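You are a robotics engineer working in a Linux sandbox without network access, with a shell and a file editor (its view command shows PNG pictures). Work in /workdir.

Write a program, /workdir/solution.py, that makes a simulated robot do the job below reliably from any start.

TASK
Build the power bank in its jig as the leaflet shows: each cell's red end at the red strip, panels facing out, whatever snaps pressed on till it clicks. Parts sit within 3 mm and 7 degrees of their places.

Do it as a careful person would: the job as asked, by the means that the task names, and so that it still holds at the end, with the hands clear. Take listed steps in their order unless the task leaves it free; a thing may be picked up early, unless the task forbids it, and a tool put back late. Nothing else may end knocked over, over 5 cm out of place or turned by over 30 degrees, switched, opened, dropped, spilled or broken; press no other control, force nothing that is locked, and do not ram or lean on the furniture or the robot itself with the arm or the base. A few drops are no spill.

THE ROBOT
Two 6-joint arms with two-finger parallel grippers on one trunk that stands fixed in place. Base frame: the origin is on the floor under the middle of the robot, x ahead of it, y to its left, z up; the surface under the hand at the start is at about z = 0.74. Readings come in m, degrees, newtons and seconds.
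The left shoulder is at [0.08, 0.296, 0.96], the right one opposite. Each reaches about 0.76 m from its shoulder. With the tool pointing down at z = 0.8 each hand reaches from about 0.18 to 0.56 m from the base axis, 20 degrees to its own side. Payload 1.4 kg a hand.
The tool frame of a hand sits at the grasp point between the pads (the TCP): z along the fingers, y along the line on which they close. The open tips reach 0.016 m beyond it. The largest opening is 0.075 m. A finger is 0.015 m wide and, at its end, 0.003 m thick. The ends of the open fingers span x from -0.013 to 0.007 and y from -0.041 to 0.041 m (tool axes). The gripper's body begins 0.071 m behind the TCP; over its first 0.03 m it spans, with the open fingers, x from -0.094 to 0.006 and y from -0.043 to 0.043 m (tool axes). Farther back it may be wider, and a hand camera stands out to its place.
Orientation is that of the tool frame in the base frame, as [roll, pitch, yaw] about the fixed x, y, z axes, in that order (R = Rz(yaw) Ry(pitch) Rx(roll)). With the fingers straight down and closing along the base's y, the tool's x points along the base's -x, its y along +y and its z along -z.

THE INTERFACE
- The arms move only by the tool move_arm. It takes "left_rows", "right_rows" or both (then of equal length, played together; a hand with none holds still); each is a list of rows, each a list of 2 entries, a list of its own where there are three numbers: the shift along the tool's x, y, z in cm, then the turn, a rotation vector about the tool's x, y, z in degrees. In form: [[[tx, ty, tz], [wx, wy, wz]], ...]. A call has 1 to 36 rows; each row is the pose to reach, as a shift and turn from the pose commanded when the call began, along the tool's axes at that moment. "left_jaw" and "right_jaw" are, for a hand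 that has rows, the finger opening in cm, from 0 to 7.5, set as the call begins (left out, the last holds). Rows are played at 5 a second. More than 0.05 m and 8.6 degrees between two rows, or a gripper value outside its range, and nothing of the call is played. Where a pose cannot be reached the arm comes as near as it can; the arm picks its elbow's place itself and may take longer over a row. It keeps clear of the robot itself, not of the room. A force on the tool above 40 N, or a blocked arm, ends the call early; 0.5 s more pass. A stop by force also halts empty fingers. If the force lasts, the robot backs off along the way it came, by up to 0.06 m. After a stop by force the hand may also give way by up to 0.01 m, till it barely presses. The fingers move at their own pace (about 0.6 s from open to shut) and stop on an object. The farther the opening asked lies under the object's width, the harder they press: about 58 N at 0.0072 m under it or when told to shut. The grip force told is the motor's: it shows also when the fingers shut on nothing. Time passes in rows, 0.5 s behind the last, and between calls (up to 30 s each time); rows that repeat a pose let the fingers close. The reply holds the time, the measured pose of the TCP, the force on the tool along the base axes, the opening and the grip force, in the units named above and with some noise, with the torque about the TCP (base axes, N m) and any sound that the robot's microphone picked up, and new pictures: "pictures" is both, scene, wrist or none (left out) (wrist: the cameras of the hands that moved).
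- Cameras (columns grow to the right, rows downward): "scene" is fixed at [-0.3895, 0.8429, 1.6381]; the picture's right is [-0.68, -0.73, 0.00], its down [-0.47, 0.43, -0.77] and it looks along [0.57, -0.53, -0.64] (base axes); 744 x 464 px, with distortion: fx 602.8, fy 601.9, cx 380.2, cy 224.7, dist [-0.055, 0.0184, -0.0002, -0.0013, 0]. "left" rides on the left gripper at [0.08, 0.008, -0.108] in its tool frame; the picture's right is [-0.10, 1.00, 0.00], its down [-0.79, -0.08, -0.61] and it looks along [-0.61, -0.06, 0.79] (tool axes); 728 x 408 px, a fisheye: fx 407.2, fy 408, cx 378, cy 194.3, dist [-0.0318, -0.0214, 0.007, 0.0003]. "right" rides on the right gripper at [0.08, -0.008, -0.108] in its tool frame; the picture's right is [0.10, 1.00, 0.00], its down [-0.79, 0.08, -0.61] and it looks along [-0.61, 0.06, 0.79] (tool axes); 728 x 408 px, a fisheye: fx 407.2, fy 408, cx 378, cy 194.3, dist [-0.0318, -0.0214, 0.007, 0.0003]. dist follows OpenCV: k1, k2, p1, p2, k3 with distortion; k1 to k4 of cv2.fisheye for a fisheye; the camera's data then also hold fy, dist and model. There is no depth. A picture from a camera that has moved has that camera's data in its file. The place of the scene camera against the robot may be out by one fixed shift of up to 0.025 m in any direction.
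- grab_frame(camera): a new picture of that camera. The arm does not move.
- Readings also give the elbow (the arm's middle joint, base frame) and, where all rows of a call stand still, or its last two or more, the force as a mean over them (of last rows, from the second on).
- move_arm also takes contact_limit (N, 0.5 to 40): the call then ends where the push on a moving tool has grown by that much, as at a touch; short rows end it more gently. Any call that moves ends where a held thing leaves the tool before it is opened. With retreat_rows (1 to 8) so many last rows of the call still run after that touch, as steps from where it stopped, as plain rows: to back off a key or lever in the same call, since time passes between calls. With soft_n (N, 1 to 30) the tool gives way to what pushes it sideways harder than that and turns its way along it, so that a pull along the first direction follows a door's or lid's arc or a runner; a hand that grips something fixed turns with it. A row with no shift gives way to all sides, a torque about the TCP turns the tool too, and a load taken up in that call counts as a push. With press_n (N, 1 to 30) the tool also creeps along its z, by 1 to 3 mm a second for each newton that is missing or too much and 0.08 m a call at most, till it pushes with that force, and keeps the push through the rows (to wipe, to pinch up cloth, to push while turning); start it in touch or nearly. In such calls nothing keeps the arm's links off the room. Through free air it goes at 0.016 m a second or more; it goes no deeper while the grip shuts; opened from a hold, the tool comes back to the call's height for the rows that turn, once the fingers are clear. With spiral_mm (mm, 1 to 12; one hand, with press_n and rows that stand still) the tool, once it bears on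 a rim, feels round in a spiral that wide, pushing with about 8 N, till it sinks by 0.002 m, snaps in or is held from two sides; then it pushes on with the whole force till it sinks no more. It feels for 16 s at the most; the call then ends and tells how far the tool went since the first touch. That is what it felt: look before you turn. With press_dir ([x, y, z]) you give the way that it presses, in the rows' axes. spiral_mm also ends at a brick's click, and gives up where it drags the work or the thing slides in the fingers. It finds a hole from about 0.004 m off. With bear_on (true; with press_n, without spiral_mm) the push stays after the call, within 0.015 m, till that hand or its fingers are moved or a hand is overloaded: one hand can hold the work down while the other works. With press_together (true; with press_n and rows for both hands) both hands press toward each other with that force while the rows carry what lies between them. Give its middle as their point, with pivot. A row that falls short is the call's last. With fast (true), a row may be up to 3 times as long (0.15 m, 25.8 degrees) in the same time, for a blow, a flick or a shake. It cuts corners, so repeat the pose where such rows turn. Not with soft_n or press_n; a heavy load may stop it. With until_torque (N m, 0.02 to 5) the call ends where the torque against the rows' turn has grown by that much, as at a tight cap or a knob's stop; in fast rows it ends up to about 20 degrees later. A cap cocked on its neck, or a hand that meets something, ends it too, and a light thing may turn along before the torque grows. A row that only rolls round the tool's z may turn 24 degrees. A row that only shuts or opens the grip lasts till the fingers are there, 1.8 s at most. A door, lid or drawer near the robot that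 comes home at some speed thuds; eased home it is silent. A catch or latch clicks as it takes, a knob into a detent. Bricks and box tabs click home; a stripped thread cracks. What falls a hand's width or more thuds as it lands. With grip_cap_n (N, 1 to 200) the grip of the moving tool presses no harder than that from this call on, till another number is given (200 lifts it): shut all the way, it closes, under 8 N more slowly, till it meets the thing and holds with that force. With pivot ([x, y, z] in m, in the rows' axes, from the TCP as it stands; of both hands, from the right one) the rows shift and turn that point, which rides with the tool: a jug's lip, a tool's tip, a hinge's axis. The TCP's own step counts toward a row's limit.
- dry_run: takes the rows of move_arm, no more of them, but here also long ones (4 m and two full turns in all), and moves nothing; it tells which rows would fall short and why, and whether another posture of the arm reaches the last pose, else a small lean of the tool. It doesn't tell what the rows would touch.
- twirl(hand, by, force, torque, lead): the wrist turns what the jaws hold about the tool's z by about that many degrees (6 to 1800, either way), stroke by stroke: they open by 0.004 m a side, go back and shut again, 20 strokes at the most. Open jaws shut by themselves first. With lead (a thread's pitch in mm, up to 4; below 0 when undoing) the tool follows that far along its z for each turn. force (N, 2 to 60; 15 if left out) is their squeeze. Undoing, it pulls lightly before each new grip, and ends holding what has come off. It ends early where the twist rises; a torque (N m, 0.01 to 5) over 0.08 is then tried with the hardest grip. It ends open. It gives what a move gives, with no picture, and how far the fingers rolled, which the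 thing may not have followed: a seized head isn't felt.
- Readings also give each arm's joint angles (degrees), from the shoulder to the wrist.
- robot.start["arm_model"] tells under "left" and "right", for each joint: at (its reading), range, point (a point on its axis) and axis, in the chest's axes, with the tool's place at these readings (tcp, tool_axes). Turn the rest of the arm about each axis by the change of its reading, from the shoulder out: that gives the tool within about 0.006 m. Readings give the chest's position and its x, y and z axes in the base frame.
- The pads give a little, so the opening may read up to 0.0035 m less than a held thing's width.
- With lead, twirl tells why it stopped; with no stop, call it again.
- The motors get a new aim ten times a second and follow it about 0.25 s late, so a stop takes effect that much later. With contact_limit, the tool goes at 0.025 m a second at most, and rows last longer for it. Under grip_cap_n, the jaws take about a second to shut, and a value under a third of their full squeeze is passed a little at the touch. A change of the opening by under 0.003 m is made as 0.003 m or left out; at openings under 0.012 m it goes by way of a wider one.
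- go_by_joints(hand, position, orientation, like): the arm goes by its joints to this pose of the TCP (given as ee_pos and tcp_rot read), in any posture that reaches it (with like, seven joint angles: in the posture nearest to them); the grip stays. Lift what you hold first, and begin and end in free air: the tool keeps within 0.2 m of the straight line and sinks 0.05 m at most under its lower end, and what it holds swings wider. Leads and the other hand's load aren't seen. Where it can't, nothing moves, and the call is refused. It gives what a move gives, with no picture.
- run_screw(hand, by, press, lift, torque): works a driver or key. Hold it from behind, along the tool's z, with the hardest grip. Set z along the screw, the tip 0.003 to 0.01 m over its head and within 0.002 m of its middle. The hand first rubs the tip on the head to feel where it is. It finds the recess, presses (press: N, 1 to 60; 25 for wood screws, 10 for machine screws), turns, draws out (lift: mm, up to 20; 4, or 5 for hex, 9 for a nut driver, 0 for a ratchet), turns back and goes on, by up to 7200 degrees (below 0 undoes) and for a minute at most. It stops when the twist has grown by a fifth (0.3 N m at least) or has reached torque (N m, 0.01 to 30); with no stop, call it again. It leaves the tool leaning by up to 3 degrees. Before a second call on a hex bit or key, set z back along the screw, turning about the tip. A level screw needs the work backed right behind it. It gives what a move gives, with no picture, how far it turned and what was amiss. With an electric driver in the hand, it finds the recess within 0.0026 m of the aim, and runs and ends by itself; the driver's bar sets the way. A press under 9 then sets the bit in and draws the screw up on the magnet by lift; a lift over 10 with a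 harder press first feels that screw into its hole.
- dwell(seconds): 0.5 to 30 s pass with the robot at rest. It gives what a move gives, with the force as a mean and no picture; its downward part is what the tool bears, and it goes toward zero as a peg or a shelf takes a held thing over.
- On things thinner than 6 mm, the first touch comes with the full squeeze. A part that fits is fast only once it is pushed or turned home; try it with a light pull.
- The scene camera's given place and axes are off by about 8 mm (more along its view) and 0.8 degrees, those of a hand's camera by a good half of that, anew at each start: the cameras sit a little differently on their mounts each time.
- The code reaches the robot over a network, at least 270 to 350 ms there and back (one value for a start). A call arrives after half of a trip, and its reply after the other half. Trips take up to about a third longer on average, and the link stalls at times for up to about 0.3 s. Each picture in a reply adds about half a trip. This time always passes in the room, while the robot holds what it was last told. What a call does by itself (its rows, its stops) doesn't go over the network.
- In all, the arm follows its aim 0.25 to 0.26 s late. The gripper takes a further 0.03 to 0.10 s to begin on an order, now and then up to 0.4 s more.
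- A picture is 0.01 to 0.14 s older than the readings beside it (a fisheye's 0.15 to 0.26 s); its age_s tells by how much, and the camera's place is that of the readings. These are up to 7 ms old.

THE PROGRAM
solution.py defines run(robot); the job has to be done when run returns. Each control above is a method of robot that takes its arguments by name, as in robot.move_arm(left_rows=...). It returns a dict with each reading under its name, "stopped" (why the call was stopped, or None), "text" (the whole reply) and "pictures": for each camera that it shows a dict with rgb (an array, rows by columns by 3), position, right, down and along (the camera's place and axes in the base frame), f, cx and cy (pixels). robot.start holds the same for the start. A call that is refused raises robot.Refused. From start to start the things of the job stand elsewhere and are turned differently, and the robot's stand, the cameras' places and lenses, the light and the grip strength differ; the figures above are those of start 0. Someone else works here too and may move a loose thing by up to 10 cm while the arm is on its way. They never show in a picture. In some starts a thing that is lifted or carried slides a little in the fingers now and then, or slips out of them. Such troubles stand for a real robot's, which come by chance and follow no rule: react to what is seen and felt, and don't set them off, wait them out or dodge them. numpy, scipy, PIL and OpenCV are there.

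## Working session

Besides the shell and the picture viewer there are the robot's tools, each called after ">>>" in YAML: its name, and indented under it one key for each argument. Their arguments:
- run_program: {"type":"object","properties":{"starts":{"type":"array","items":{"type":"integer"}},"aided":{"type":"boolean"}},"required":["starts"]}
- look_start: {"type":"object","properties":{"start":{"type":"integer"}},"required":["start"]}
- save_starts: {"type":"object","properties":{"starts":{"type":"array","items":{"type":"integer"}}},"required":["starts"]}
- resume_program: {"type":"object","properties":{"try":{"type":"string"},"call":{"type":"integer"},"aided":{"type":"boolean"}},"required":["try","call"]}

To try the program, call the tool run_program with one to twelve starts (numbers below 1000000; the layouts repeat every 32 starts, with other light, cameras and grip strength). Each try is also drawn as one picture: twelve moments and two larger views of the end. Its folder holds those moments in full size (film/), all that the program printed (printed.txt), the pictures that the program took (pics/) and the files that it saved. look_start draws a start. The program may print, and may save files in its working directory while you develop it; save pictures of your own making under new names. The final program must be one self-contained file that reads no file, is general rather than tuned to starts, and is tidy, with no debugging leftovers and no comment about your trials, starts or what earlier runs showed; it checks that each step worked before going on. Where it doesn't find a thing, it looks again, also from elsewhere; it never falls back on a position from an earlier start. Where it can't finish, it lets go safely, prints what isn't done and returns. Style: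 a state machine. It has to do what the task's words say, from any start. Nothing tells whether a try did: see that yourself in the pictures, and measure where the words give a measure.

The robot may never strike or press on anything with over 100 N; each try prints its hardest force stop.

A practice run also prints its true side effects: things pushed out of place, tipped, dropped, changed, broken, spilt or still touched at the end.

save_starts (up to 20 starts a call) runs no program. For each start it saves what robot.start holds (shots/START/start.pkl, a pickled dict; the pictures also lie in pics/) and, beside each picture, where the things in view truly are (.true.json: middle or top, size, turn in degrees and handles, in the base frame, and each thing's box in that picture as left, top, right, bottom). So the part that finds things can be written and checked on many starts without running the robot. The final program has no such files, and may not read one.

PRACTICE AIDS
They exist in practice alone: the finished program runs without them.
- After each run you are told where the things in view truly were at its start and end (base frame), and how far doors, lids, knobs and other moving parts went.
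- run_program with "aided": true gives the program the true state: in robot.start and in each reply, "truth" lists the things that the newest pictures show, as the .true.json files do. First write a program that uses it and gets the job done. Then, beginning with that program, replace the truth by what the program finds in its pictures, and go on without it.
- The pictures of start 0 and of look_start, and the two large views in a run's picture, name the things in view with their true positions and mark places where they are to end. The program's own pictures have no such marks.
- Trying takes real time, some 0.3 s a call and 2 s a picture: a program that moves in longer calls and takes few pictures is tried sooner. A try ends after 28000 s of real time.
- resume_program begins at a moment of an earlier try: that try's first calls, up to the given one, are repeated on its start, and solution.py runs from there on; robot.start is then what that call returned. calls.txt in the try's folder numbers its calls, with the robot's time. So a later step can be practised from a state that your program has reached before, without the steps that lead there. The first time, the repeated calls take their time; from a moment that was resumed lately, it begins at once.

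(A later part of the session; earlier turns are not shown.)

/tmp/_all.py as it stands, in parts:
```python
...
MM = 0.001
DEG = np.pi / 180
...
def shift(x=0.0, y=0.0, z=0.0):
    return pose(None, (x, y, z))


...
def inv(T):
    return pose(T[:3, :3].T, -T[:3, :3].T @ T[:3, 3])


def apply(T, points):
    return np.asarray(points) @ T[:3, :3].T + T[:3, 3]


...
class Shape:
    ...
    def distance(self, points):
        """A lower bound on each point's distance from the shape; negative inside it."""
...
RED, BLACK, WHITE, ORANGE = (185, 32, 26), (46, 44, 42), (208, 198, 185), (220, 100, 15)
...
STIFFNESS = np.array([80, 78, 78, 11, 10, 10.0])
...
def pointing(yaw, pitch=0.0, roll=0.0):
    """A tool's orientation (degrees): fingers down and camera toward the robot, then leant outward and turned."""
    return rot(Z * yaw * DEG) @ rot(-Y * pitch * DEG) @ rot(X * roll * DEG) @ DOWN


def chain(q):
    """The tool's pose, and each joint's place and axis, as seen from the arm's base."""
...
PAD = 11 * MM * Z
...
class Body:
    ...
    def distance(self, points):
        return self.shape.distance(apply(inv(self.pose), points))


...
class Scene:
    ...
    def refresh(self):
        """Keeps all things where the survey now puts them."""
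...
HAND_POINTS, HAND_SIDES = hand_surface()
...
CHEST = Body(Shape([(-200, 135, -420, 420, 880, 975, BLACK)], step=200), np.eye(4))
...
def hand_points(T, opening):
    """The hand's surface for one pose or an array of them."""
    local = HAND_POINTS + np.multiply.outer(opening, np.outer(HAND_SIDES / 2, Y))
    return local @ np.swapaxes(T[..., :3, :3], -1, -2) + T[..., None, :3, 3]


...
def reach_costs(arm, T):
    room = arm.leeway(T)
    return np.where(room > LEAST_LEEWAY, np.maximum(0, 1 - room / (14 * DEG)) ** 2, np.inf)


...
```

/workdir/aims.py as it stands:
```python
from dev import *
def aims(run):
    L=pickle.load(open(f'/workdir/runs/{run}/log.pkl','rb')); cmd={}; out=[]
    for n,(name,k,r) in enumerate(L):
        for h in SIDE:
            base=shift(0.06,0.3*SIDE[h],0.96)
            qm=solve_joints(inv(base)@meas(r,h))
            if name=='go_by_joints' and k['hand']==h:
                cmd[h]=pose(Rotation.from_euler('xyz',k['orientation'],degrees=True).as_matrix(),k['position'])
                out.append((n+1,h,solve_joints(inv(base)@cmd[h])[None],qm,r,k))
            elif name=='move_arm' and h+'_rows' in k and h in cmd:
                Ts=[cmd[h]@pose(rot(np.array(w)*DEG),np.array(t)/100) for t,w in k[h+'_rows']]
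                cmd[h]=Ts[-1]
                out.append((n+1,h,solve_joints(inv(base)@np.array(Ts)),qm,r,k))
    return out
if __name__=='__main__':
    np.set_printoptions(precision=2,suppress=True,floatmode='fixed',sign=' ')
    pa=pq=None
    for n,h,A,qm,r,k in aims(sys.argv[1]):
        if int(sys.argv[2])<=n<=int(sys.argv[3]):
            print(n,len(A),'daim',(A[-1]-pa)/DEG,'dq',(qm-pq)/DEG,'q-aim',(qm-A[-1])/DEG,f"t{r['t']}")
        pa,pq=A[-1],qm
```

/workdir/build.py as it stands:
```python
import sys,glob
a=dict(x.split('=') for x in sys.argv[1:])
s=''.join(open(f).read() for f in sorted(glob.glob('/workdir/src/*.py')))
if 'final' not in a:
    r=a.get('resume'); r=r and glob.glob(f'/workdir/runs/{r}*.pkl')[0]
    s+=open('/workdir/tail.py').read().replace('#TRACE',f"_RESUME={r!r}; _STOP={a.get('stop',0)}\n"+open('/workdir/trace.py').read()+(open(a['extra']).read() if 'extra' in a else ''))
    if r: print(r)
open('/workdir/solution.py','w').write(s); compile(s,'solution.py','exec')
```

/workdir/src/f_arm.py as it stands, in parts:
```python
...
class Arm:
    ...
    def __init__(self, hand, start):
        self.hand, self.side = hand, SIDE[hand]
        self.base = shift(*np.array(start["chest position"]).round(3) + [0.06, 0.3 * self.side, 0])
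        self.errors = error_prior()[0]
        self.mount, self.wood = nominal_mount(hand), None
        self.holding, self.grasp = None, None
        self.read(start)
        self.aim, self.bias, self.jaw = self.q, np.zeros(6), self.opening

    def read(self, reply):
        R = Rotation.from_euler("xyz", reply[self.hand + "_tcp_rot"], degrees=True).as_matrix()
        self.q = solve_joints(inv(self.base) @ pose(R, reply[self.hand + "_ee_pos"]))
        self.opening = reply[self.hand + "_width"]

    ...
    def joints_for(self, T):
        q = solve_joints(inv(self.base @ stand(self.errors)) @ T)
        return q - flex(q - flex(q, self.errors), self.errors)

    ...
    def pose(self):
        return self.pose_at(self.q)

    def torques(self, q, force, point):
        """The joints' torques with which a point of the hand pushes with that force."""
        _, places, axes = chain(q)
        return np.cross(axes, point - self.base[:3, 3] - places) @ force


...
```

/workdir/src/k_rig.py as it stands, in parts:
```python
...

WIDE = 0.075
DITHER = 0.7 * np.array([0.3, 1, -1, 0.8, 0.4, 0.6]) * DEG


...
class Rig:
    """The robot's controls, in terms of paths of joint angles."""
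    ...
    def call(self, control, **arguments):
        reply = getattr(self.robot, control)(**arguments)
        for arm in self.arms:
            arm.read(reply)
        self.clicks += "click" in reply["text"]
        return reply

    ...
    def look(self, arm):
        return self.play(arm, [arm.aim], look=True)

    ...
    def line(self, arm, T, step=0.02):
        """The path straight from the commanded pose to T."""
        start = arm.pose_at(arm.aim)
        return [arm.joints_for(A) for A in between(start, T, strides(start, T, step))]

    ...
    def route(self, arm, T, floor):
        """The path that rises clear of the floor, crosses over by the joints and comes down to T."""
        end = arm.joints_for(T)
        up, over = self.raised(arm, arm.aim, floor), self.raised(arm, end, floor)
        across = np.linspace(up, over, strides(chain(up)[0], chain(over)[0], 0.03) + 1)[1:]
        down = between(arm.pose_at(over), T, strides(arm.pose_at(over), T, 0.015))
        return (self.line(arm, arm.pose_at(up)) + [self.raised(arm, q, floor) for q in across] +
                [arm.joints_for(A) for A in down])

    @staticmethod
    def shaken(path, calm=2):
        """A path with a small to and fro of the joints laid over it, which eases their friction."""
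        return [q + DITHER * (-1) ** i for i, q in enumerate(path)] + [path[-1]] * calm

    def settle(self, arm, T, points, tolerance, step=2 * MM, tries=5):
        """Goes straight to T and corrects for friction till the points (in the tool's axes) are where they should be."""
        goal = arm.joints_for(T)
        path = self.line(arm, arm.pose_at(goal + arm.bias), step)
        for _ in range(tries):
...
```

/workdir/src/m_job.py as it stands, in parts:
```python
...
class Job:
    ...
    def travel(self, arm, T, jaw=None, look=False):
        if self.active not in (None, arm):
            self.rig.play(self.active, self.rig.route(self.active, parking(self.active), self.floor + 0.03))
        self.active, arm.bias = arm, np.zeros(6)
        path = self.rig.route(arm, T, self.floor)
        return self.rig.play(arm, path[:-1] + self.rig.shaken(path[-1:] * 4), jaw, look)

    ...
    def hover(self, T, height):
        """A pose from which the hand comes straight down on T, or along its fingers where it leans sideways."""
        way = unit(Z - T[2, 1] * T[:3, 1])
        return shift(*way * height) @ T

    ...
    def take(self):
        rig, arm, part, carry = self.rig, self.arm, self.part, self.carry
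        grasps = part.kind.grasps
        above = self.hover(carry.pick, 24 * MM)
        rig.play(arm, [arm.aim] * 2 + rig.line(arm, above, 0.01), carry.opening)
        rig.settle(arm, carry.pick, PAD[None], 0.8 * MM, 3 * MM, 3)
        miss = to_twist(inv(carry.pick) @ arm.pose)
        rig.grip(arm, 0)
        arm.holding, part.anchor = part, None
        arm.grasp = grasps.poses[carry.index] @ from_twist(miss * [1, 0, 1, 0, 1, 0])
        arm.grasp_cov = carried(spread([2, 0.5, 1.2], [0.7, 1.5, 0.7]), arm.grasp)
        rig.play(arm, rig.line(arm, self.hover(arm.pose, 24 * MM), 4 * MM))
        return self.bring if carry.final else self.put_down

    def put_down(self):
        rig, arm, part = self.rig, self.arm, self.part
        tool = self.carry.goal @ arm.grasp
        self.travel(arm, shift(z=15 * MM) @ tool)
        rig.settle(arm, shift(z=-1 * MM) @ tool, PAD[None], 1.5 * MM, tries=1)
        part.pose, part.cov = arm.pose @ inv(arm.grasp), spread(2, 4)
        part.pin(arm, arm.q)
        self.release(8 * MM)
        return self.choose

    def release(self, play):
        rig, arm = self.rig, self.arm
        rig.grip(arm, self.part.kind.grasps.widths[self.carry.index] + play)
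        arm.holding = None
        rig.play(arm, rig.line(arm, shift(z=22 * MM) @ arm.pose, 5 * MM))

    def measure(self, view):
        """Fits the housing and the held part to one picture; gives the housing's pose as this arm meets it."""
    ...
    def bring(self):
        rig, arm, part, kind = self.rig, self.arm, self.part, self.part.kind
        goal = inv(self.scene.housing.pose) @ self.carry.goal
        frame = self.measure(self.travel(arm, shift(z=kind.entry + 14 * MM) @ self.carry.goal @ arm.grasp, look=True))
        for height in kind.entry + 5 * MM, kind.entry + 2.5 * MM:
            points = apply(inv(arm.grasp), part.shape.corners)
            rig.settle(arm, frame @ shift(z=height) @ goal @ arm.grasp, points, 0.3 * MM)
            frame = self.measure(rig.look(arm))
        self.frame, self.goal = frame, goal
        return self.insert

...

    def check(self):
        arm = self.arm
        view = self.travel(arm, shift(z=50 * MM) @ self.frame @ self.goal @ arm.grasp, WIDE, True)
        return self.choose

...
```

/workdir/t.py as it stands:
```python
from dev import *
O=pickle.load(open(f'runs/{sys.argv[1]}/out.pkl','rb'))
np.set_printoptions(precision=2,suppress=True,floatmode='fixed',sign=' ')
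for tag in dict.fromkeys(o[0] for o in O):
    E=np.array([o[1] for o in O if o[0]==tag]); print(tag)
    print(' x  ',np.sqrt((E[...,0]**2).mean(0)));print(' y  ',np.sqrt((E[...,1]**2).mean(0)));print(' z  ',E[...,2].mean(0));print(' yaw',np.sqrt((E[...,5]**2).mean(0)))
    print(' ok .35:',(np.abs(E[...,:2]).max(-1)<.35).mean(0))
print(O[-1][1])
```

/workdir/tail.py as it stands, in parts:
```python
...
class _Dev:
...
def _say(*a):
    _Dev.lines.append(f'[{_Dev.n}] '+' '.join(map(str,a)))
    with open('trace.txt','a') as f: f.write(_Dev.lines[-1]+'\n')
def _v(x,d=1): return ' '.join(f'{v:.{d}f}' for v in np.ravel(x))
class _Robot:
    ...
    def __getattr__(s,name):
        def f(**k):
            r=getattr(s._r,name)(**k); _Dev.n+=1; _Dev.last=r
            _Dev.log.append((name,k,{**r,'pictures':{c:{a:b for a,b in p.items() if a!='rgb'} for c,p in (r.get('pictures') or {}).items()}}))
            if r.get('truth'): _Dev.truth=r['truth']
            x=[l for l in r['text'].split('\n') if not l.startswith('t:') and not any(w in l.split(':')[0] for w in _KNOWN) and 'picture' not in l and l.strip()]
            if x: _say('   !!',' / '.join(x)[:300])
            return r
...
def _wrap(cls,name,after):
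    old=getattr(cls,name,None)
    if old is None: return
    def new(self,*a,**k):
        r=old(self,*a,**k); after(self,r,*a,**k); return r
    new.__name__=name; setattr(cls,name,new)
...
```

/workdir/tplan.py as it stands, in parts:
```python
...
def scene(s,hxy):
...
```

>>> run_program:
  starts: [18]
  aided: true

```text
start 18: the program ran to its end; ended at 639 s after 483 calls; force stops 0; side effects: none; picture: runs/014_start18/film.png
truly, at the start (base frame, m): black contact strip middle [0.495, 0.296, 0.757], turned -89.0 degrees; red contact strip middle [0.541, 0.297, 0.757], turned -89.0 degrees; white lamp panel middle [0.409, -0.201, 0.76], turned -93.0 degrees; orange port panel middle [0.406, -0.251, 0.76], turned -93.0 degrees; green circuit board middle [0.403, -0.316, 0.761], turned -93.0 degrees; green cell middle [0.34, 0.537, 0.749], turned -152.0 degrees; green cell middle [0.205, 0.276, 0.749], turned -83.0 degrees; green cell middle [0.384, 0.293, 0.757], turned -90.0 degrees; green cell middle [0.39, 0.269, 0.758], turned 91.0 degrees; green cell middle [0.215, 0.134, 0.749], turned -133.0 degrees; green cell middle [0.383, 0.17, 0.757], turned 100.0 degrees; charge display middle [0.593, -0.309, 0.747], turned 149.0 degrees; yellow cell bar middle [0.477, -0.325, 0.758], turned -93.0 degrees; yellow cell bar middle [0.525, -0.327, 0.758], turned -93.0 degrees; power bank lid middle [0.538, 0.01, 0.762], turned -90.0 degrees; red lamp button middle [0.323, -0.359, 0.745], turned -1.0 degrees
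truly, at the end (base frame, m): black contact strip middle [0.495, 0.296, 0.757], turned -89.0 degrees; red contact strip middle [0.541, 0.297, 0.757], turned -89.0 degrees; white lamp panel middle [0.409, -0.201, 0.76], turned -93.0 degrees; orange port panel middle [0.406, -0.251, 0.76], turned -93.0 degrees; green circuit board middle [0.403, -0.316, 0.761], turned -93.0 degrees; green cell middle [0.34, 0.537, 0.749], turned -152.0 degrees; green cell middle [0.205, 0.276, 0.749], turned -83.0 degrees; green cell middle [0.384, 0.293, 0.757], turned -90.0 degrees; green cell middle [0.39, 0.269, 0.758], turned 91.0 degrees; green cell middle [0.215, 0.134, 0.749], turned -133.0 degrees; green cell middle [0.383, 0.17, 0.757], turned 100.0 degrees; charge display middle [0.593, -0.309, 0.747], turned 149.0 degrees; yellow cell bar middle [0.477, -0.325, 0.758], turned -93.0 degrees; yellow cell bar middle [0.525, -0.327, 0.758], turned -93.0 degrees; power bank lid middle [0.538, 0.01, 0.762], turned -90.0 degrees; red lamp button middle [0.323, -0.359, 0.745], turned -1.0 degrees
```

```bash
cd /workdir && python3 t.py 014_start18
```

```text
1 plain
 x   [ 1.00  0.55  0.48  0.51  0.33  0.49  0.42  0.62  0.44  0.71  0.72]
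 y   [ 1.57  0.59  0.54  0.35  0.50  0.32  0.46  0.50  0.80  0.59  0.47]
 z   [-8.74 -8.00 -7.93 -6.82 -6.04 -5.58 -5.04 -4.10 -3.37 -2.01 -0.70]
 yaw [ 0.14  0.13  0.10  0.13  0.11  0.10  0.13  0.11  0.07  0.10  0.09]
 ok .35: [ 0.00  0.25  0.25  0.38  0.25  0.25  0.25  0.12  0.12  0.00  0.00]
.6 plain
 x   [ 0.90  0.60  0.46  0.82  0.57  0.87  0.62  0.85  0.53  0.34  0.53]
 y   [ 1.65  0.88  0.75  0.31  0.43  0.27  0.32  0.69  0.51  0.34  0.53]
 z   [-9.05 -8.42 -7.81 -6.85 -6.67 -5.32 -4.90 -4.11 -2.68 -1.85 -1.52]
 yaw [ 0.20  0.21  0.13  0.14  0.12  0.12  0.08  0.14  0.09  0.09  0.07]
 ok .35: [ 0.00  0.25  0.12  0.25  0.12  0.50  0.38  0.12  0.62  0.12  0.12]
1 trick
 x   [ 1.00  0.82  0.94  0.68  0.59  0.68  0.68  0.83  0.58  0.62  0.60]
 y   [ 1.84  1.07  0.68  0.70  0.96  0.49  0.43  0.60  0.62  0.38  0.60]
 z   [-9.06 -8.10 -7.31 -5.62 -5.66 -4.30 -4.27 -3.73 -2.62 -1.64 -1.26]
 yaw [ 0.19  0.14  0.13  0.12  0.07  0.09  0.10  0.07  0.08  0.07  0.11]
 ok .35: [ 0.00  0.00  0.38  0.25  0.25  0.25  0.25  0.25  0.25  0.50  0.38]
.6 trick
 x   [ 1.00  0.70  0.76  0.82  0.55  0.60  0.48  0.58  0.57  0.52  0.49]
 y   [ 1.99  0.93  0.49  0.75  0.55  0.54  0.45  0.48  0.35  0.41  0.63]
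 z   [-9.27 -8.04 -7.94 -7.04 -5.89 -5.36 -5.08 -3.72 -3.30 -2.81 -1.51]
 yaw [ 0.11  0.11  0.13  0.11  0.13  0.08  0.08  0.10  0.08  0.09  0.09]
 ok .35: [ 0.00  0.12  0.25  0.00  0.25  0.12  0.75  0.25  0.25  0.12  0.38]
.8 trick yaw
 x   [ 1.23  0.83  1.01  0.60  0.80  0.63  0.48  0.53  0.40  0.55  0.44]
 y   [ 1.59  0.81  0.81  0.78  0.36  0.44  0.38  0.36  0.55  0.34  0.54]
 z   [-9.41 -8.32 -7.83 -6.55 -5.96 -5.29 -4.33 -3.22 -2.85 -2.36 -1.66]
 yaw [ 0.14  0.09  0.12  0.13  0.09  0.13  0.12  0.12  0.11  0.12  0.14]
 ok .35: [ 0.00  0.12  0.25  0.12  0.00  0.25  0.25  0.25  0.12  0.38  0.50]
[[ 0.73 -2.07 -4.64 -0.49 -0.37  0.12]
 [-0.25 -0.41 -6.01 -0.30 -0.08  0.13]
 [ 0.25  0.09 -5.61 -0.30 -0.07  0.13]
 [-0.22  0.04 -5.60 -0.17 -0.13 -0.26]
 [-0.45  0.32 -5.40 -0.21 -0.04 -0.06]
 [-0.76  0.65 -5.30 -0.12  0.00 -0.16]
 [ 0.47 -0.11 -3.02 -0.26 -0.16 -0.17]
 [ 0.46  0.01 -2.22 -0.16 -0.12 -0.16]
 [ 0.42  0.62 -2.31 -0.11  0.01 -0.16]
 [-0.05 -0.59 -1.83 -0.17 -0.13  0.14]
 [ 0.15 -0.19 -1.72 -0.17 -0.13  0.24]]
```

```bash
cd /workdir && python3 - <<'E'
import re
s=open('src/k_rig.py').read()
s=s.replace('''DITHER = 0.7 * np.array([0.3, 1, -1, 0.8, 0.4, 0.6]) * DEG
''','')
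s=s.replace('''self.clicks += "click" in reply["text"]''','''self.clicks += any(word in str(reply.get("heard")) for word in ("click", "snap"))''')
a=s.index('    @staticmethod\n    def shaken')
s=s[:a]+'''    def settle(self, arm, T, point, across, upright=1.0 * MM, tries=7, step=2 * MM):
        """Goes straight to T, then makes up for friction till a point of the tool is within the given distances."""
        path = self.line(arm, shift(*arm.bias) @ T, step)
        for _ in range(tries):
            self.play(arm, path)
            miss = apply(T, point) - apply(arm.pose, point)
            if (np.abs(miss) < [across, across, upright]).all():
                break
            arm.bias = (arm.bias + 0.8 * miss).clip(-8 * MM, 8 * MM)
            path = [arm.joints_for(shift(*arm.bias) @ T)]
        return miss

    def sink(self, arm, T, point, patience=6):
        """Lowers the tool toward T, circling under a light push where it is held up; gives the height left."""
        height, stalls = apply(arm.pose, point)[2] - apply(T, point)[2], 0
        while height > 0.4 * MM and stalls < patience:
            aim = shift(*arm.bias) @ shift(z=height - (1.5 + min(1.5 * stalls, 6)) * MM) @ T
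            radius = max(0, stalls - 1) * 1.2 * MM
            circle = [shift(radius * np.cos(a), radius * np.sin(a)) @ aim for a in np.arange(12) * np.pi / 4 if radius]
            self.play(arm, [arm.joints_for(A) for A in circle + [aim]])
            miss = apply(T, point) - apply(arm.pose, point)
            if -miss[2] < height - 0.7 * MM:
                height, stalls = -miss[2], 0
            else:
                stalls += 1
            if stalls < 2:
                arm.bias[:2] = (arm.bias[:2] + 0.6 * miss[:2]).clip(-5 * MM, 5 * MM)
        return apply(arm.pose, point)[2] - apply(T, point)[2]

    def push(self, arm, point, force, rest):
        """Pushes with a point of the hand, slowly up to that force and back; gives the pose that it got to."""
        strain = arm.torques(rest, force, point) / STIFFNESS
        self.play(arm, list(np.linspace(arm.aim, rest + strain, 6)[1:]) + [rest + strain])
        return arm.pose
'''
open('src/k_rig.py','w').write(s)
s=open('src/f_arm.py').read()
s=s.replace("self.q, np.zeros(6), self.opening","self.q, np.zeros(3), self.opening")
open('src/f_arm.py','w').write(s)
s=open('src/m_job.py').read()
s=s.replace('''        self.active, arm.bias = arm, np.zeros(6)
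        path = self.rig.route(arm, T, self.floor)
        return self.rig.play(arm, path[:-1] + self.rig.shaken(path[-1:] * 4), jaw, look)''','''        self.active, arm.bias = arm, np.zeros(3)
        path = self.rig.route(arm, T, self.floor)
        return self.rig.play(arm, path + path[-1:] * 2, jaw, look)''')
s=s.replace('''        rig.settle(arm, carry.pick, PAD[None], 0.8 * MM, 3 * MM, 3)
''','''        rig.settle(arm, self.hover(carry.pick, 14 * MM), PAD, 1 * MM, 2 * MM, 3, 4 * MM)
        rig.settle(arm, carry.pick, PAD, 0.7 * MM, 0.7 * MM, 5, 3 * MM)
''')
s=s.replace("rig.settle(arm, shift(z=-1 * MM) @ tool, PAD[None], 1.5 * MM, tries=1)","rig.sink(arm, tool, PAD, 2)")
a=s.index('        for height in kind.entry + 5'); b=s.index('    def check(self)')
s=s[:a]+'''        for height in kind.entry + 7 * MM, kind.entry + 4 * MM:
            rig.settle(arm, frame @ shift(z=height) @ goal @ arm.grasp, inv(arm.grasp)[:3, 3], 0.8 * MM, 1.5 * MM, 3)
            frame = self.measure(rig.look(arm))
        self.frame, self.goal = frame, goal
        return self.insert

    def insert(self):
        rig, arm, part, kind = self.rig, self.arm, self.part, self.part.kind
        foot = apply(inv(arm.grasp), [0, 0, kind.shape.bounds[0, 2]])
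        rig.settle(arm, self.frame @ shift(z=kind.entry + 2 * MM) @ self.goal @ arm.grasp, foot, 0.4 * MM)
        held = kind.drop < 3.2 * MM
        left = rig.sink(arm, self.frame @ shift(z=-6 * MM if held else kind.drop) @ self.goal @ arm.grasp, foot)
        self.frame = self.measure(rig.look(arm))
        if held:
            rest, clicks = arm.q, rig.clicks
            for force in 6, 12, 18, 24, 30:
                rig.push(arm, apply(arm.pose, foot), -force * Z, rest)
                if rig.clicks > clicks:
                    break
            rig.play(arm, list(np.linspace(arm.aim, arm.q, 5)[1:]))
            rig.play(arm, [arm.q])
            self.frame = self.measure(rig.look(arm))
        self.release(3.5 * MM)
        part.seat = self.seat
        self.scene.refresh()
        self.todo.pop(0)
        return self.press if kind.name == "cell" else self.check

    def press(self):
        rig, arm, kind = self.rig, self.arm, self.part.kind
        for spot in kind.presses:
            point = apply(self.frame @ self.seat, spot)
            options = np.array([pose(pointing(yaw, pitch)) for yaw in range(-90, 91, 30) for pitch in range(0, 36, 5)])
            tips = np.array([HAND_POINTS[(HAND_POINTS @ T[2, :3]).argmin()] * [1, 0, 1] for T in options])
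            options[:, :3, 3] = point - np.einsum("nij,nj->ni", options[:, :3, :3], tips)
            costs = reach_costs(arm, options) + 5 * (1 + options[:, 2, 2]) + 0.2 * abs(options[:, 1, 0])
            T = options[costs.argmin()]
            self.travel(arm, shift(z=12 * MM) @ T, 0)
            rig.settle(arm, shift(z=7 * MM) @ T, PAD, 0.7 * MM, 1.5 * MM, 4)
            rig.sink(arm, shift(z=-3 * MM) @ T, PAD, 2)
            rest, clicks = arm.q, rig.clicks
            for force in 6, 12, 18, 24, 30:
                rig.push(arm, point, -force * Z, rest)
                if rig.clicks > clicks:
                    break
            rig.play(arm, list(np.linspace(arm.aim, arm.q, 5)) + rig.line(arm, shift(z=25 * MM) @ T)[-1:])
        return self.check

'''+s[b:]
open('src/m_job.py','w').write(s)
s=open('trace.py').read()
s=re.sub(r"_wrap\(Rig,'settle'.*\n","""_wrap(Rig,'settle',lambda s,r,arm,T,*a,**k:_say('  settle',_v(r*1e3),'bias',_v(arm.bias*1e3)))
_sk=Rig.sink
def _sink(s,arm,T,point,*a,**k):
    h=[]; old=s.play
    def play(*a,**k):
        r=old(*a,**k); h.append((apply(arm.pose,point)-apply(T,point))*1e3); return r
    s.play=play
    try: r=_sk(s,arm,T,point,*a,**k)
    finally: del s.play
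    h=np.array(h).reshape(-1,3); _say('  sink z',_v(h[:,2]),'| x',_v(h[-3:,0]),'| y',_v(h[-3:,1])); return r
Rig.sink=_sink
""",s)
open('trace.py','w').write(s)
E
python3 build.py
```

```text
(no output)
```

>>> run_program:
  starts: [18]
  aided: true

```text
start 18: the program ran to its end; ended at 387 s after 199 calls; force stops 0; side effects: none; picture: runs/015_start18/film.png
truly, at the start (base frame, m): black contact strip middle [0.495, 0.296, 0.757], turned -89.0 degrees; red contact strip middle [0.541, 0.297, 0.757], turned -89.0 degrees; white lamp panel middle [0.409, -0.201, 0.76], turned -93.0 degrees; orange port panel middle [0.406, -0.251, 0.76], turned -93.0 degrees; green circuit board middle [0.403, -0.316, 0.761], turned -93.0 degrees; green cell middle [0.34, 0.537, 0.749], turned -152.0 degrees; green cell middle [0.205, 0.276, 0.749], turned -83.0 degrees; green cell middle [0.384, 0.293, 0.757], turned -90.0 degrees; green cell middle [0.39, 0.269, 0.758], turned 91.0 degrees; green cell middle [0.215, 0.134, 0.749], turned -133.0 degrees; green cell middle [0.383, 0.17, 0.757], turned 100.0 degrees; charge display middle [0.593, -0.309, 0.747], turned 149.0 degrees; yellow cell bar middle [0.477, -0.325, 0.758], turned -93.0 degrees; yellow cell bar middle [0.525, -0.327, 0.758], turned -93.0 degrees; power bank lid middle [0.538, 0.01, 0.762], turned -90.0 degrees; red lamp button middle [0.323, -0.359, 0.745], turned -1.0 degrees
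truly, at the end (base frame, m): black contact strip middle [0.386, 0.008, 0.758], turned -90.0 degrees; red contact strip middle [0.456, 0.008, 0.758], turned -90.0 degrees; white lamp panel middle [0.409, -0.201, 0.76], turned -93.0 degrees; orange port panel middle [0.406, -0.251, 0.76], turned -93.0 degrees; green circuit board middle [0.403, -0.316, 0.761], turned -93.0 degrees; green cell middle [0.421, 0.063, 0.758], turned -90.0 degrees; green cell middle [0.205, 0.276, 0.749], turned -83.0 degrees; green cell middle [0.384, 0.293, 0.757], turned -90.0 degrees; green cell middle [0.39, 0.269, 0.758], turned 86.0 degrees; green cell middle [0.421, 0.041, 0.758], turned -90.0 degrees; green cell middle [0.383, 0.17, 0.757], turned 100.0 degrees; charge display middle [0.593, -0.309, 0.747], turned 149.0 degrees; yellow cell bar middle [0.477, -0.325, 0.758], turned -93.0 degrees; yellow cell bar middle [0.525, -0.327, 0.758], turned -93.0 degrees; power bank lid middle [0.538, 0.01, 0.762], turned -90.0 degrees; red lamp button middle [0.323, -0.359, 0.745], turned -1.0 degrees
stopped: a pose is out of reach
```

```bash
cd /workdir; tail -5 runs/015_start18/printed.txt | cut -c1-300; grep -v "fit \|examine\|settle" runs/015_start18/trace.txt | cut -c1-190 | awk '/CHOOSE circuit/{p=1} p||/sink|!!|check/'
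```

```text
stopped: a pose is out of reach
[51]   sink z 9.1 9.0 9.0 7.7 8.0 7.8 7.6 7.4 7.4 3.5 6.5 5.8 -1.6 | x 0.2 0.2 -1.2 | y 0.8 0.5 1.5
[55] check true 458 8 758 y-90 t0 (est 454.1 7.8 757.6)
[84]   sink z 8.4 8.0 5.3 5.2 4.9 1.2 1.0 0.4 1.3 0.8 -2.0 | x -0.4 0.3 0.4 | y -0.9 -0.2 0.2
[88] check true 389 9 758 y-90 t6 (est 384.8 8.2 757.6)
[129]   sink z 13.2 12.9 12.6 13.0 12.5 8.3 8.5 9.0 4.4 4.6 4.3 2.0 2.2 2.1 2.0 1.6 1.8 1.8 | x 0.8 1.0 1.1 | y -0.6 -0.6 -0.9
[143]   sink z 8.1 5.7 4.9 3.6 3.6 3.4 | x 0.0 -0.1 -0.5 | y 0.2 -0.2 -0.9
[146]    !! heard: snap
[148] check true 422 63 758 y-90 t27 (est 420.5 63.4 758.0)
[182]   sink z 14.0 13.6 9.3 10.6 7.3 6.3 7.0 6.2 2.3 2.5 0.4 | x 0.2 1.1 -0.5 | y -0.4 -0.6 -0.3
[193]   sink z 7.0 5.9 3.6 3.3 3.2 | x -0.9 -0.5 -0.5 | y 0.7 0.4 -0.0
[195]    !! heard: snap
[197] check true 421 41 758 y-90 t26 (est 420.2 41.0 758.0)
[198]    !! left hand out of reach, approached as far as the arm can: row 22 (row 22: the arm would meet the robot's body; short by 0.018 m and 1.0 degrees)
```

```bash
cd /workdir && cat > t.py <<'E'
from aims import *
np.set_printoptions(precision=3,suppress=True)
for n,h,A,qm,r,k in aims('015_start18')[-3:]:
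    print(n,len(A),r['text'].split('\n')[-3:])
    if n==198:
        for q in A[-7:]:
            T=shift(.06,.3,.96)@chain(q)[0]; P=hand_points(T,.075); print(q/DEG,T[:3,3],'cam',apply(T,[.08,0,-.108]),'minx',P[P[:,0].argmin()],'gap',CHEST.distance(P).min())
        T=shift(.06,.3,.96)@chain(qm)[0];P=hand_points(T,.075); print('got',qm/DEG,T[:3,3],'cam',apply(T,[.08,0,-.108]),P[P[:,0].argmin()],CHEST.distance(P).min())
E
python3 t.py; tail -3 runs/015_start18/trace.txt | cut -c1-200; grep -n "CHEST" src/*.py | cut -c1-150; grep -l "robot's body" runs/*/printed.txt runs/*/*.txt 2>/dev/null | head
```

```text
197 8 ["left joints allow a turn about the tool's z of: [20.0, -90.0]", 'chest position: [-0.0001, -0.0, 0.9603]', 'chest axes: [[1.0, 0.0, 0.0], [0.0, 1.0, 0.0], [0.0, 0.0, 1.0]]']
198 26 ["left joints allow a turn about the tool's z of: [0.0, -90.0]", 'chest position: [-0.0001, -0.0, 0.9603]', 'chest axes: [[1.0, 0.0, 0.0], [0.0, 1.0, 0.0], [0.0, 0.0, 1.0]]']
[-14.347  -5.789 142.712  33.524  -5.93  -16.871] [0.257 0.254 0.84 ] cam [0.159 0.244 0.931] minx [0.135 0.267 0.954] gap 0.000143943804801816
[-13.421  -9.783 148.48   30.754  -6.365 -16.25 ] [0.241 0.263 0.831] cam [0.141 0.252 0.92 ] minx [0.116 0.275 0.942] gap -0.018843065457269978
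[-12.496 -13.777 154.248  27.983  -6.8   -15.628] [0.223 0.272 0.821] cam [0.122 0.259 0.909] minx [0.097 0.282 0.93 ] gap -0.03799059761735604
[-11.57  -17.771 160.016  25.213  -7.235 -15.006] [0.206 0.28  0.81 ] cam [0.103 0.266 0.896] minx [0.078 0.289 0.917] gap -0.037203299308745
[-11.585 -16.327 160.865  22.946  -7.239 -15.02 ] [0.206 0.28  0.805] cam [0.103 0.266 0.89 ] minx [0.078 0.289 0.911] gap -0.03142662709200783
[-11.585 -16.327 160.865  22.946  -7.239 -15.02 ] [0.206 0.28  0.805] cam [0.103 0.266 0.89 ] minx [0.078 0.289 0.911] gap -0.03142662709200783
[-11.585 -16.327 160.865  22.946  -7.239 -15.02 ] [0.206 0.28  0.805] cam [0.103 0.266 0.89 ] minx [0.078 0.289 0.911] gap -0.03142662709200783
got [-13.001 -10.187 149.443  29.988  -6.037 -16.027] [0.238 0.264 0.829] cam [0.138 0.253 0.918] [0.114 0.277 0.94 ] -0.021357470886134905
199 1 ['right_elbow: [0.1, -0.3488, 1.2202]', 'chest position: [-0.0001, -0.0, 0.9603]', 'chest axes: [[1.0, 0.0, 0.0], [0.0, 1.0, 0.0], [0.0, 0.0, 1.0]]']
[197] check true 421 41 758 y-90 t26 (est 420.2 41.0 758.0)
[197] CHOOSE cell left cost 1.6 final roll 0 pitch 15 at 0 2 13 open 32.0  1s
[198]    !! left hand out of reach, approached as far as the arm can: row 22 (row 22: the arm would meet the robot's body; short by 0.018 m and 1.0 degrees)
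src/j_plan.py:21:CHEST = Body(Shape([(-200, 135, -420, 420, 880, 975, BLACK)], step=200), np.eye(4))
src/j_plan.py:55:    gaps = clearance(hand_points(T[usable], openings[usable]), [*bodies, CHEST])
runs/015_start18/trace.txt
```

```bash
cd /workdir && python3 - <<'E'
s=open('src/j_plan.py').read()
s=s.replace("(-200, 135, -420, 420, 880, 975, BLACK)","(-200, 120, -420, 420, 800, 1100, BLACK)")
open('src/j_plan.py','w').write(s)
s=open('src/k_rig.py').read()
a=s.index('    def sink'); b=s.index('    def push')
s=s[:a]+'''    def sink(self, arm, T, point, radii=(1.5, 2.5, 3.5, 4.5, 6)):
        """Lowers the tool toward T, circling under a light push where it is held up; gives the height left."""
        def height():
            return apply(arm.pose, point)[2] - apply(T, point)[2]

        level, circles = height() + min(arm.bias[2], 0), list(radii)
        while height() > 0.4 * MM:
            start, pressed = height(), height() - level > LIGHT_PUSH - MM
            if pressed and not circles:
                break
            level = max(level - 2 * MM, start - LIGHT_PUSH)
            aim = shift(*arm.bias[:2], level) @ T
            turns = circles.pop(0) * MM * np.exp(0.25j * np.pi * np.arange(12)) if pressed else []
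            self.play(arm, [arm.joints_for(shift(c.real, c.imag) @ aim) for c in [*turns, 0j]])
            if height() < start - MM:
                circles = list(radii)
            if not pressed:
                miss = apply(T, point) - apply(arm.pose, point)
                arm.bias[:2] = (arm.bias[:2] + 0.6 * miss[:2]).clip(-5 * MM, 5 * MM)
        return height()

'''+s[b:]
s=s.replace("WIDE = 0.075\n","WIDE = 0.075\nLIGHT_PUSH = 9 * MM     # how far under the tool its command may lie in a light touch\n")
open('src/k_rig.py','w').write(s)
s=open('src/m_job.py').read()
s=s.replace("rig.sink(arm, tool, PAD, 2)","rig.sink(arm, tool, PAD, ())").replace("@ T, PAD, 2)","@ T, PAD, ())")
open('src/m_job.py','w').write(s)
s=open('tail.py').read()
s=s.replace("f'[{_Dev.n}] '+","f'[{_Dev.n}] '+")
s=s.replace("r=getattr(s._r,name)(**k); _Dev.n+=1; _Dev.last=r","r=getattr(s._r,name)(**k); _Dev.n+=1; _Dev.last=r; r['wall']=_time.time()")
open('tail.py','w').write(s)
E
cat > ex/late.py <<'E'
def _setup(job):
    job.todo=job.todo[8:]
E
python3 build.py extra=ex/late.py
```

```text
(no output)
```

>>> run_program:
  starts: [18,1,3]
  aided: true

```text
start 18: the program ran to its end; ended at 508 s after 235 calls; force stops 0; side effects: none; picture: runs/016_start18/film.png
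truly, at the start (base frame, m): black contact strip middle [0.495, 0.296, 0.757], turned -89.0 degrees; red contact strip middle [0.541, 0.297, 0.757], turned -89.0 degrees; white lamp panel middle [0.409, -0.201, 0.76], turned -93.0 degrees; orange port panel middle [0.406, -0.251, 0.76], turned -93.0 degrees; green circuit board middle [0.403, -0.316, 0.761], turned -93.0 degrees; green cell middle [0.34, 0.537, 0.749], turned -152.0 degrees; green cell middle [0.205, 0.276, 0.749], turned -83.0 degrees; green cell middle [0.384, 0.293, 0.757], turned -90.0 degrees; green cell middle [0.39, 0.269, 0.758], turned 91.0 degrees; green cell middle [0.215, 0.134, 0.749], turned -133.0 degrees; green cell middle [0.383, 0.17, 0.757], turned 100.0 degrees; charge display middle [0.593, -0.309, 0.747], turned 149.0 degrees; yellow cell bar middle [0.477, -0.325, 0.758], turned -93.0 degrees; yellow cell bar middle [0.525, -0.327, 0.758], turned -93.0 degrees; power bank lid middle [0.538, 0.01, 0.762], turned -90.0 degrees; red lamp button middle [0.323, -0.359, 0.745], turned -1.0 degrees
truly, at the end (base frame, m): black contact strip middle [0.495, 0.296, 0.757], turned -89.0 degrees; red contact strip middle [0.541, 0.297, 0.757], turned -89.0 degrees; white lamp panel middle [0.408, -0.204, 0.761], turned -93.0 degrees; orange port panel middle [0.434, -0.151, 0.746], turned 99.0 degrees; green circuit board middle [0.403, -0.317, 0.761], turned -93.0 degrees; green cell middle [0.34, 0.537, 0.749], turned -152.0 degrees; green cell middle [0.205, 0.276, 0.749], turned -83.0 degrees; green cell middle [0.384, 0.293, 0.757], turned -90.0 degrees; green cell middle [0.39, 0.269, 0.758], turned 91.0 degrees; green cell middle [0.215, 0.134, 0.749], turned -133.0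 degrees; green cell middle [0.383, 0.17, 0.757], turned 100.0 degrees; charge display middle [0.443, -0.079, 0.762], turned -84.0 degrees; yellow cell bar middle [0.411, 0.009, 0.768], turned 91.0 degrees; yellow cell bar middle [0.437, 0.008, 0.771], turned 93.0 degrees; power bank lid middle [0.422, -0.01, 0.784], turned -88.0 degrees; red lamp button middle [0.323, -0.359, 0.745], turned -1.0 degrees
no way to take circuit board
no way to take lamp panel
stopped: a pose is out of reach

start 1: the program ran to its end; ended at 426 s after 209 calls; force stops 0; side effects: pb shell was pushed out of place; pb bar0 is still touched; picture: runs/016_start1/film.png
truly, at the start (base frame, m): black contact strip middle [0.533, 0.4, 0.757], turned -90.0 degrees; red contact strip middle [0.579, 0.4, 0.757], turned -90.0 degrees; white lamp panel middle [0.326, -0.162, 0.76], turned -68.0 degrees; orange port panel middle [0.344, -0.209, 0.76], turned -68.0 degrees; green circuit board middle [0.368, -0.269, 0.761], turned -68.0 degrees; green cell middle [0.534, 0.631, 0.749], turned -112.0 degrees; green cell middle [0.459, 0.472, 0.758], turned -90.0 degrees; green cell middle [0.405, 0.424, 0.755], turned 95.0 degrees; green cell middle [0.245, 0.233, 0.749], turned -32.0 degrees; green cell middle [0.459, 0.328, 0.758], turned -90.0 degrees; green cell middle [0.449, 0.242, 0.751], turned -105.0 degrees; charge display middle [0.344, -0.237, 0.755], turned -66.0 degrees; yellow cell bar middle [0.44, -0.246, 0.758], turned -68.0 degrees; yellow cell bar middle [0.484, -0.229, 0.758], turned -68.0 degrees; power bank lid middle [0.615, 0.125, 0.762], turned -94.0 degrees; red lamp button middle [0.36, -0.039, 0.745], turned 41.0 degrees
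truly, at the end (base frame, m): black contact strip middle [0.533, 0.4, 0.757], turned -90.0 degrees; red contact strip middle [0.579, 0.4, 0.757], turned -90.0 degrees; white lamp panel middle [0.471, 0.194, 0.758], turned -90.0 degrees; green cell middle [0.534, 0.631, 0.749], turned -112.0 degrees; green cell middle [0.459, 0.472, 0.758], turned -90.0 degrees; green cell middle [0.405, 0.424, 0.755], turned 95.0 degrees; green cell middle [0.245, 0.233, 0.749], turned -32.0 degrees; green cell middle [0.459, 0.328, 0.758], turned -90.0 degrees; green cell middle [0.449, 0.242, 0.751], turned -105.0 degrees; charge display middle [0.467, -0.015, 0.753], turned -102.0 degrees; yellow cell bar middle [0.453, 0.104, 0.755], turned -90.0 degrees; yellow cell bar middle [0.482, -0.221, 0.758], turned -66.0 degrees; power bank lid middle [0.616, 0.125, 0.762], turned -94.0 degrees; red lamp button middle [0.36, -0.039, 0.745], turned 41.0 degrees; power bank shell middle [0.522, 0.053, 0.765], turned 99.0 degrees; cell board middle [0.513, 0.4, 0.747], turned -90.0 degrees
no way to take circuit board
stopped: stopped in row 6 (right hand): the arm was blocked (hand on something outside); the commanded pose is now the measured one

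start 3: the program ran to its end; ended at 545 s after 250 calls; force stops 0; side effects: none; picture: runs/016_start3/film.png
truly, at the start (base frame, m): black contact strip middle [0.483, 0.3, 0.757], turned -90.0 degrees; red contact strip middle [0.529, 0.3, 0.757], turned -90.0 degrees; white lamp panel middle [0.448, -0.23, 0.76], turned -96.0 degrees; orange port panel middle [0.443, -0.28, 0.76], turned -96.0 degrees; green circuit board middle [0.436, -0.344, 0.761], turned -96.0 degrees; green cell middle [0.35, 0.509, 0.749], turned -149.0 degrees; green cell middle [0.306, 0.373, 0.749], turned 71.0 degrees; green cell middle [0.409, 0.324, 0.758], turned -90.0 degrees; green cell middle [0.364, 0.251, 0.756], turned -100.0 degrees; green cell middle [0.409, 0.228, 0.758], turned -90.0 degrees; green cell middle [0.433, 0.177, 0.76], turned 136.0 degrees; charge display middle [0.301, -0.354, 0.747], turned 71.0 degrees; yellow cell bar middle [0.51, -0.357, 0.758], turned -96.0 degrees; yellow cell bar middle [0.558, -0.362, 0.758], turned -96.0 degrees; power bank lid middle [0.591, -0.005, 0.762], turned -90.0 degrees; red lamp button middle [0.53, -0.159, 0.745], turned -11.0 degrees
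truly, at the end (base frame, m): black contact strip middle [0.483, 0.3, 0.757], turned -90.0 degrees; red contact strip middle [0.529, 0.3, 0.757], turned -90.0 degrees; white lamp panel middle [0.448, -0.23, 0.76], turned -96.0 degrees; orange port panel middle [0.443, -0.28, 0.76], turned -96.0 degrees; green circuit board middle [0.436, -0.344, 0.761], turned -96.0 degrees; green cell middle [0.35, 0.509, 0.749], turned -149.0 degrees; green cell middle [0.306, 0.373, 0.749], turned 71.0 degrees; green cell middle [0.409, 0.324, 0.758], turned -90.0 degrees; green cell middle [0.364, 0.251, 0.756], turned -100.0 degrees; green cell middle [0.409, 0.228, 0.758], turned -90.0 degrees; green cell middle [0.433, 0.177, 0.76], turned 136.0 degrees; charge display middle [0.356, -0.324, 0.747], turned 72.0 degrees; power bank lid middle [0.422, -0.011, 0.782], turned -90.0 degrees; red lamp button middle [0.428, 0.072, 0.786], turned -178.0 degrees; kit board middle [0.489, -0.355, 0.748], turned -96.0 degrees; cell board middle [0.463, 0.3, 0.747], turned -90.0 degrees
no way to take circuit board
no way to take lamp panel
no way to take port panel
```

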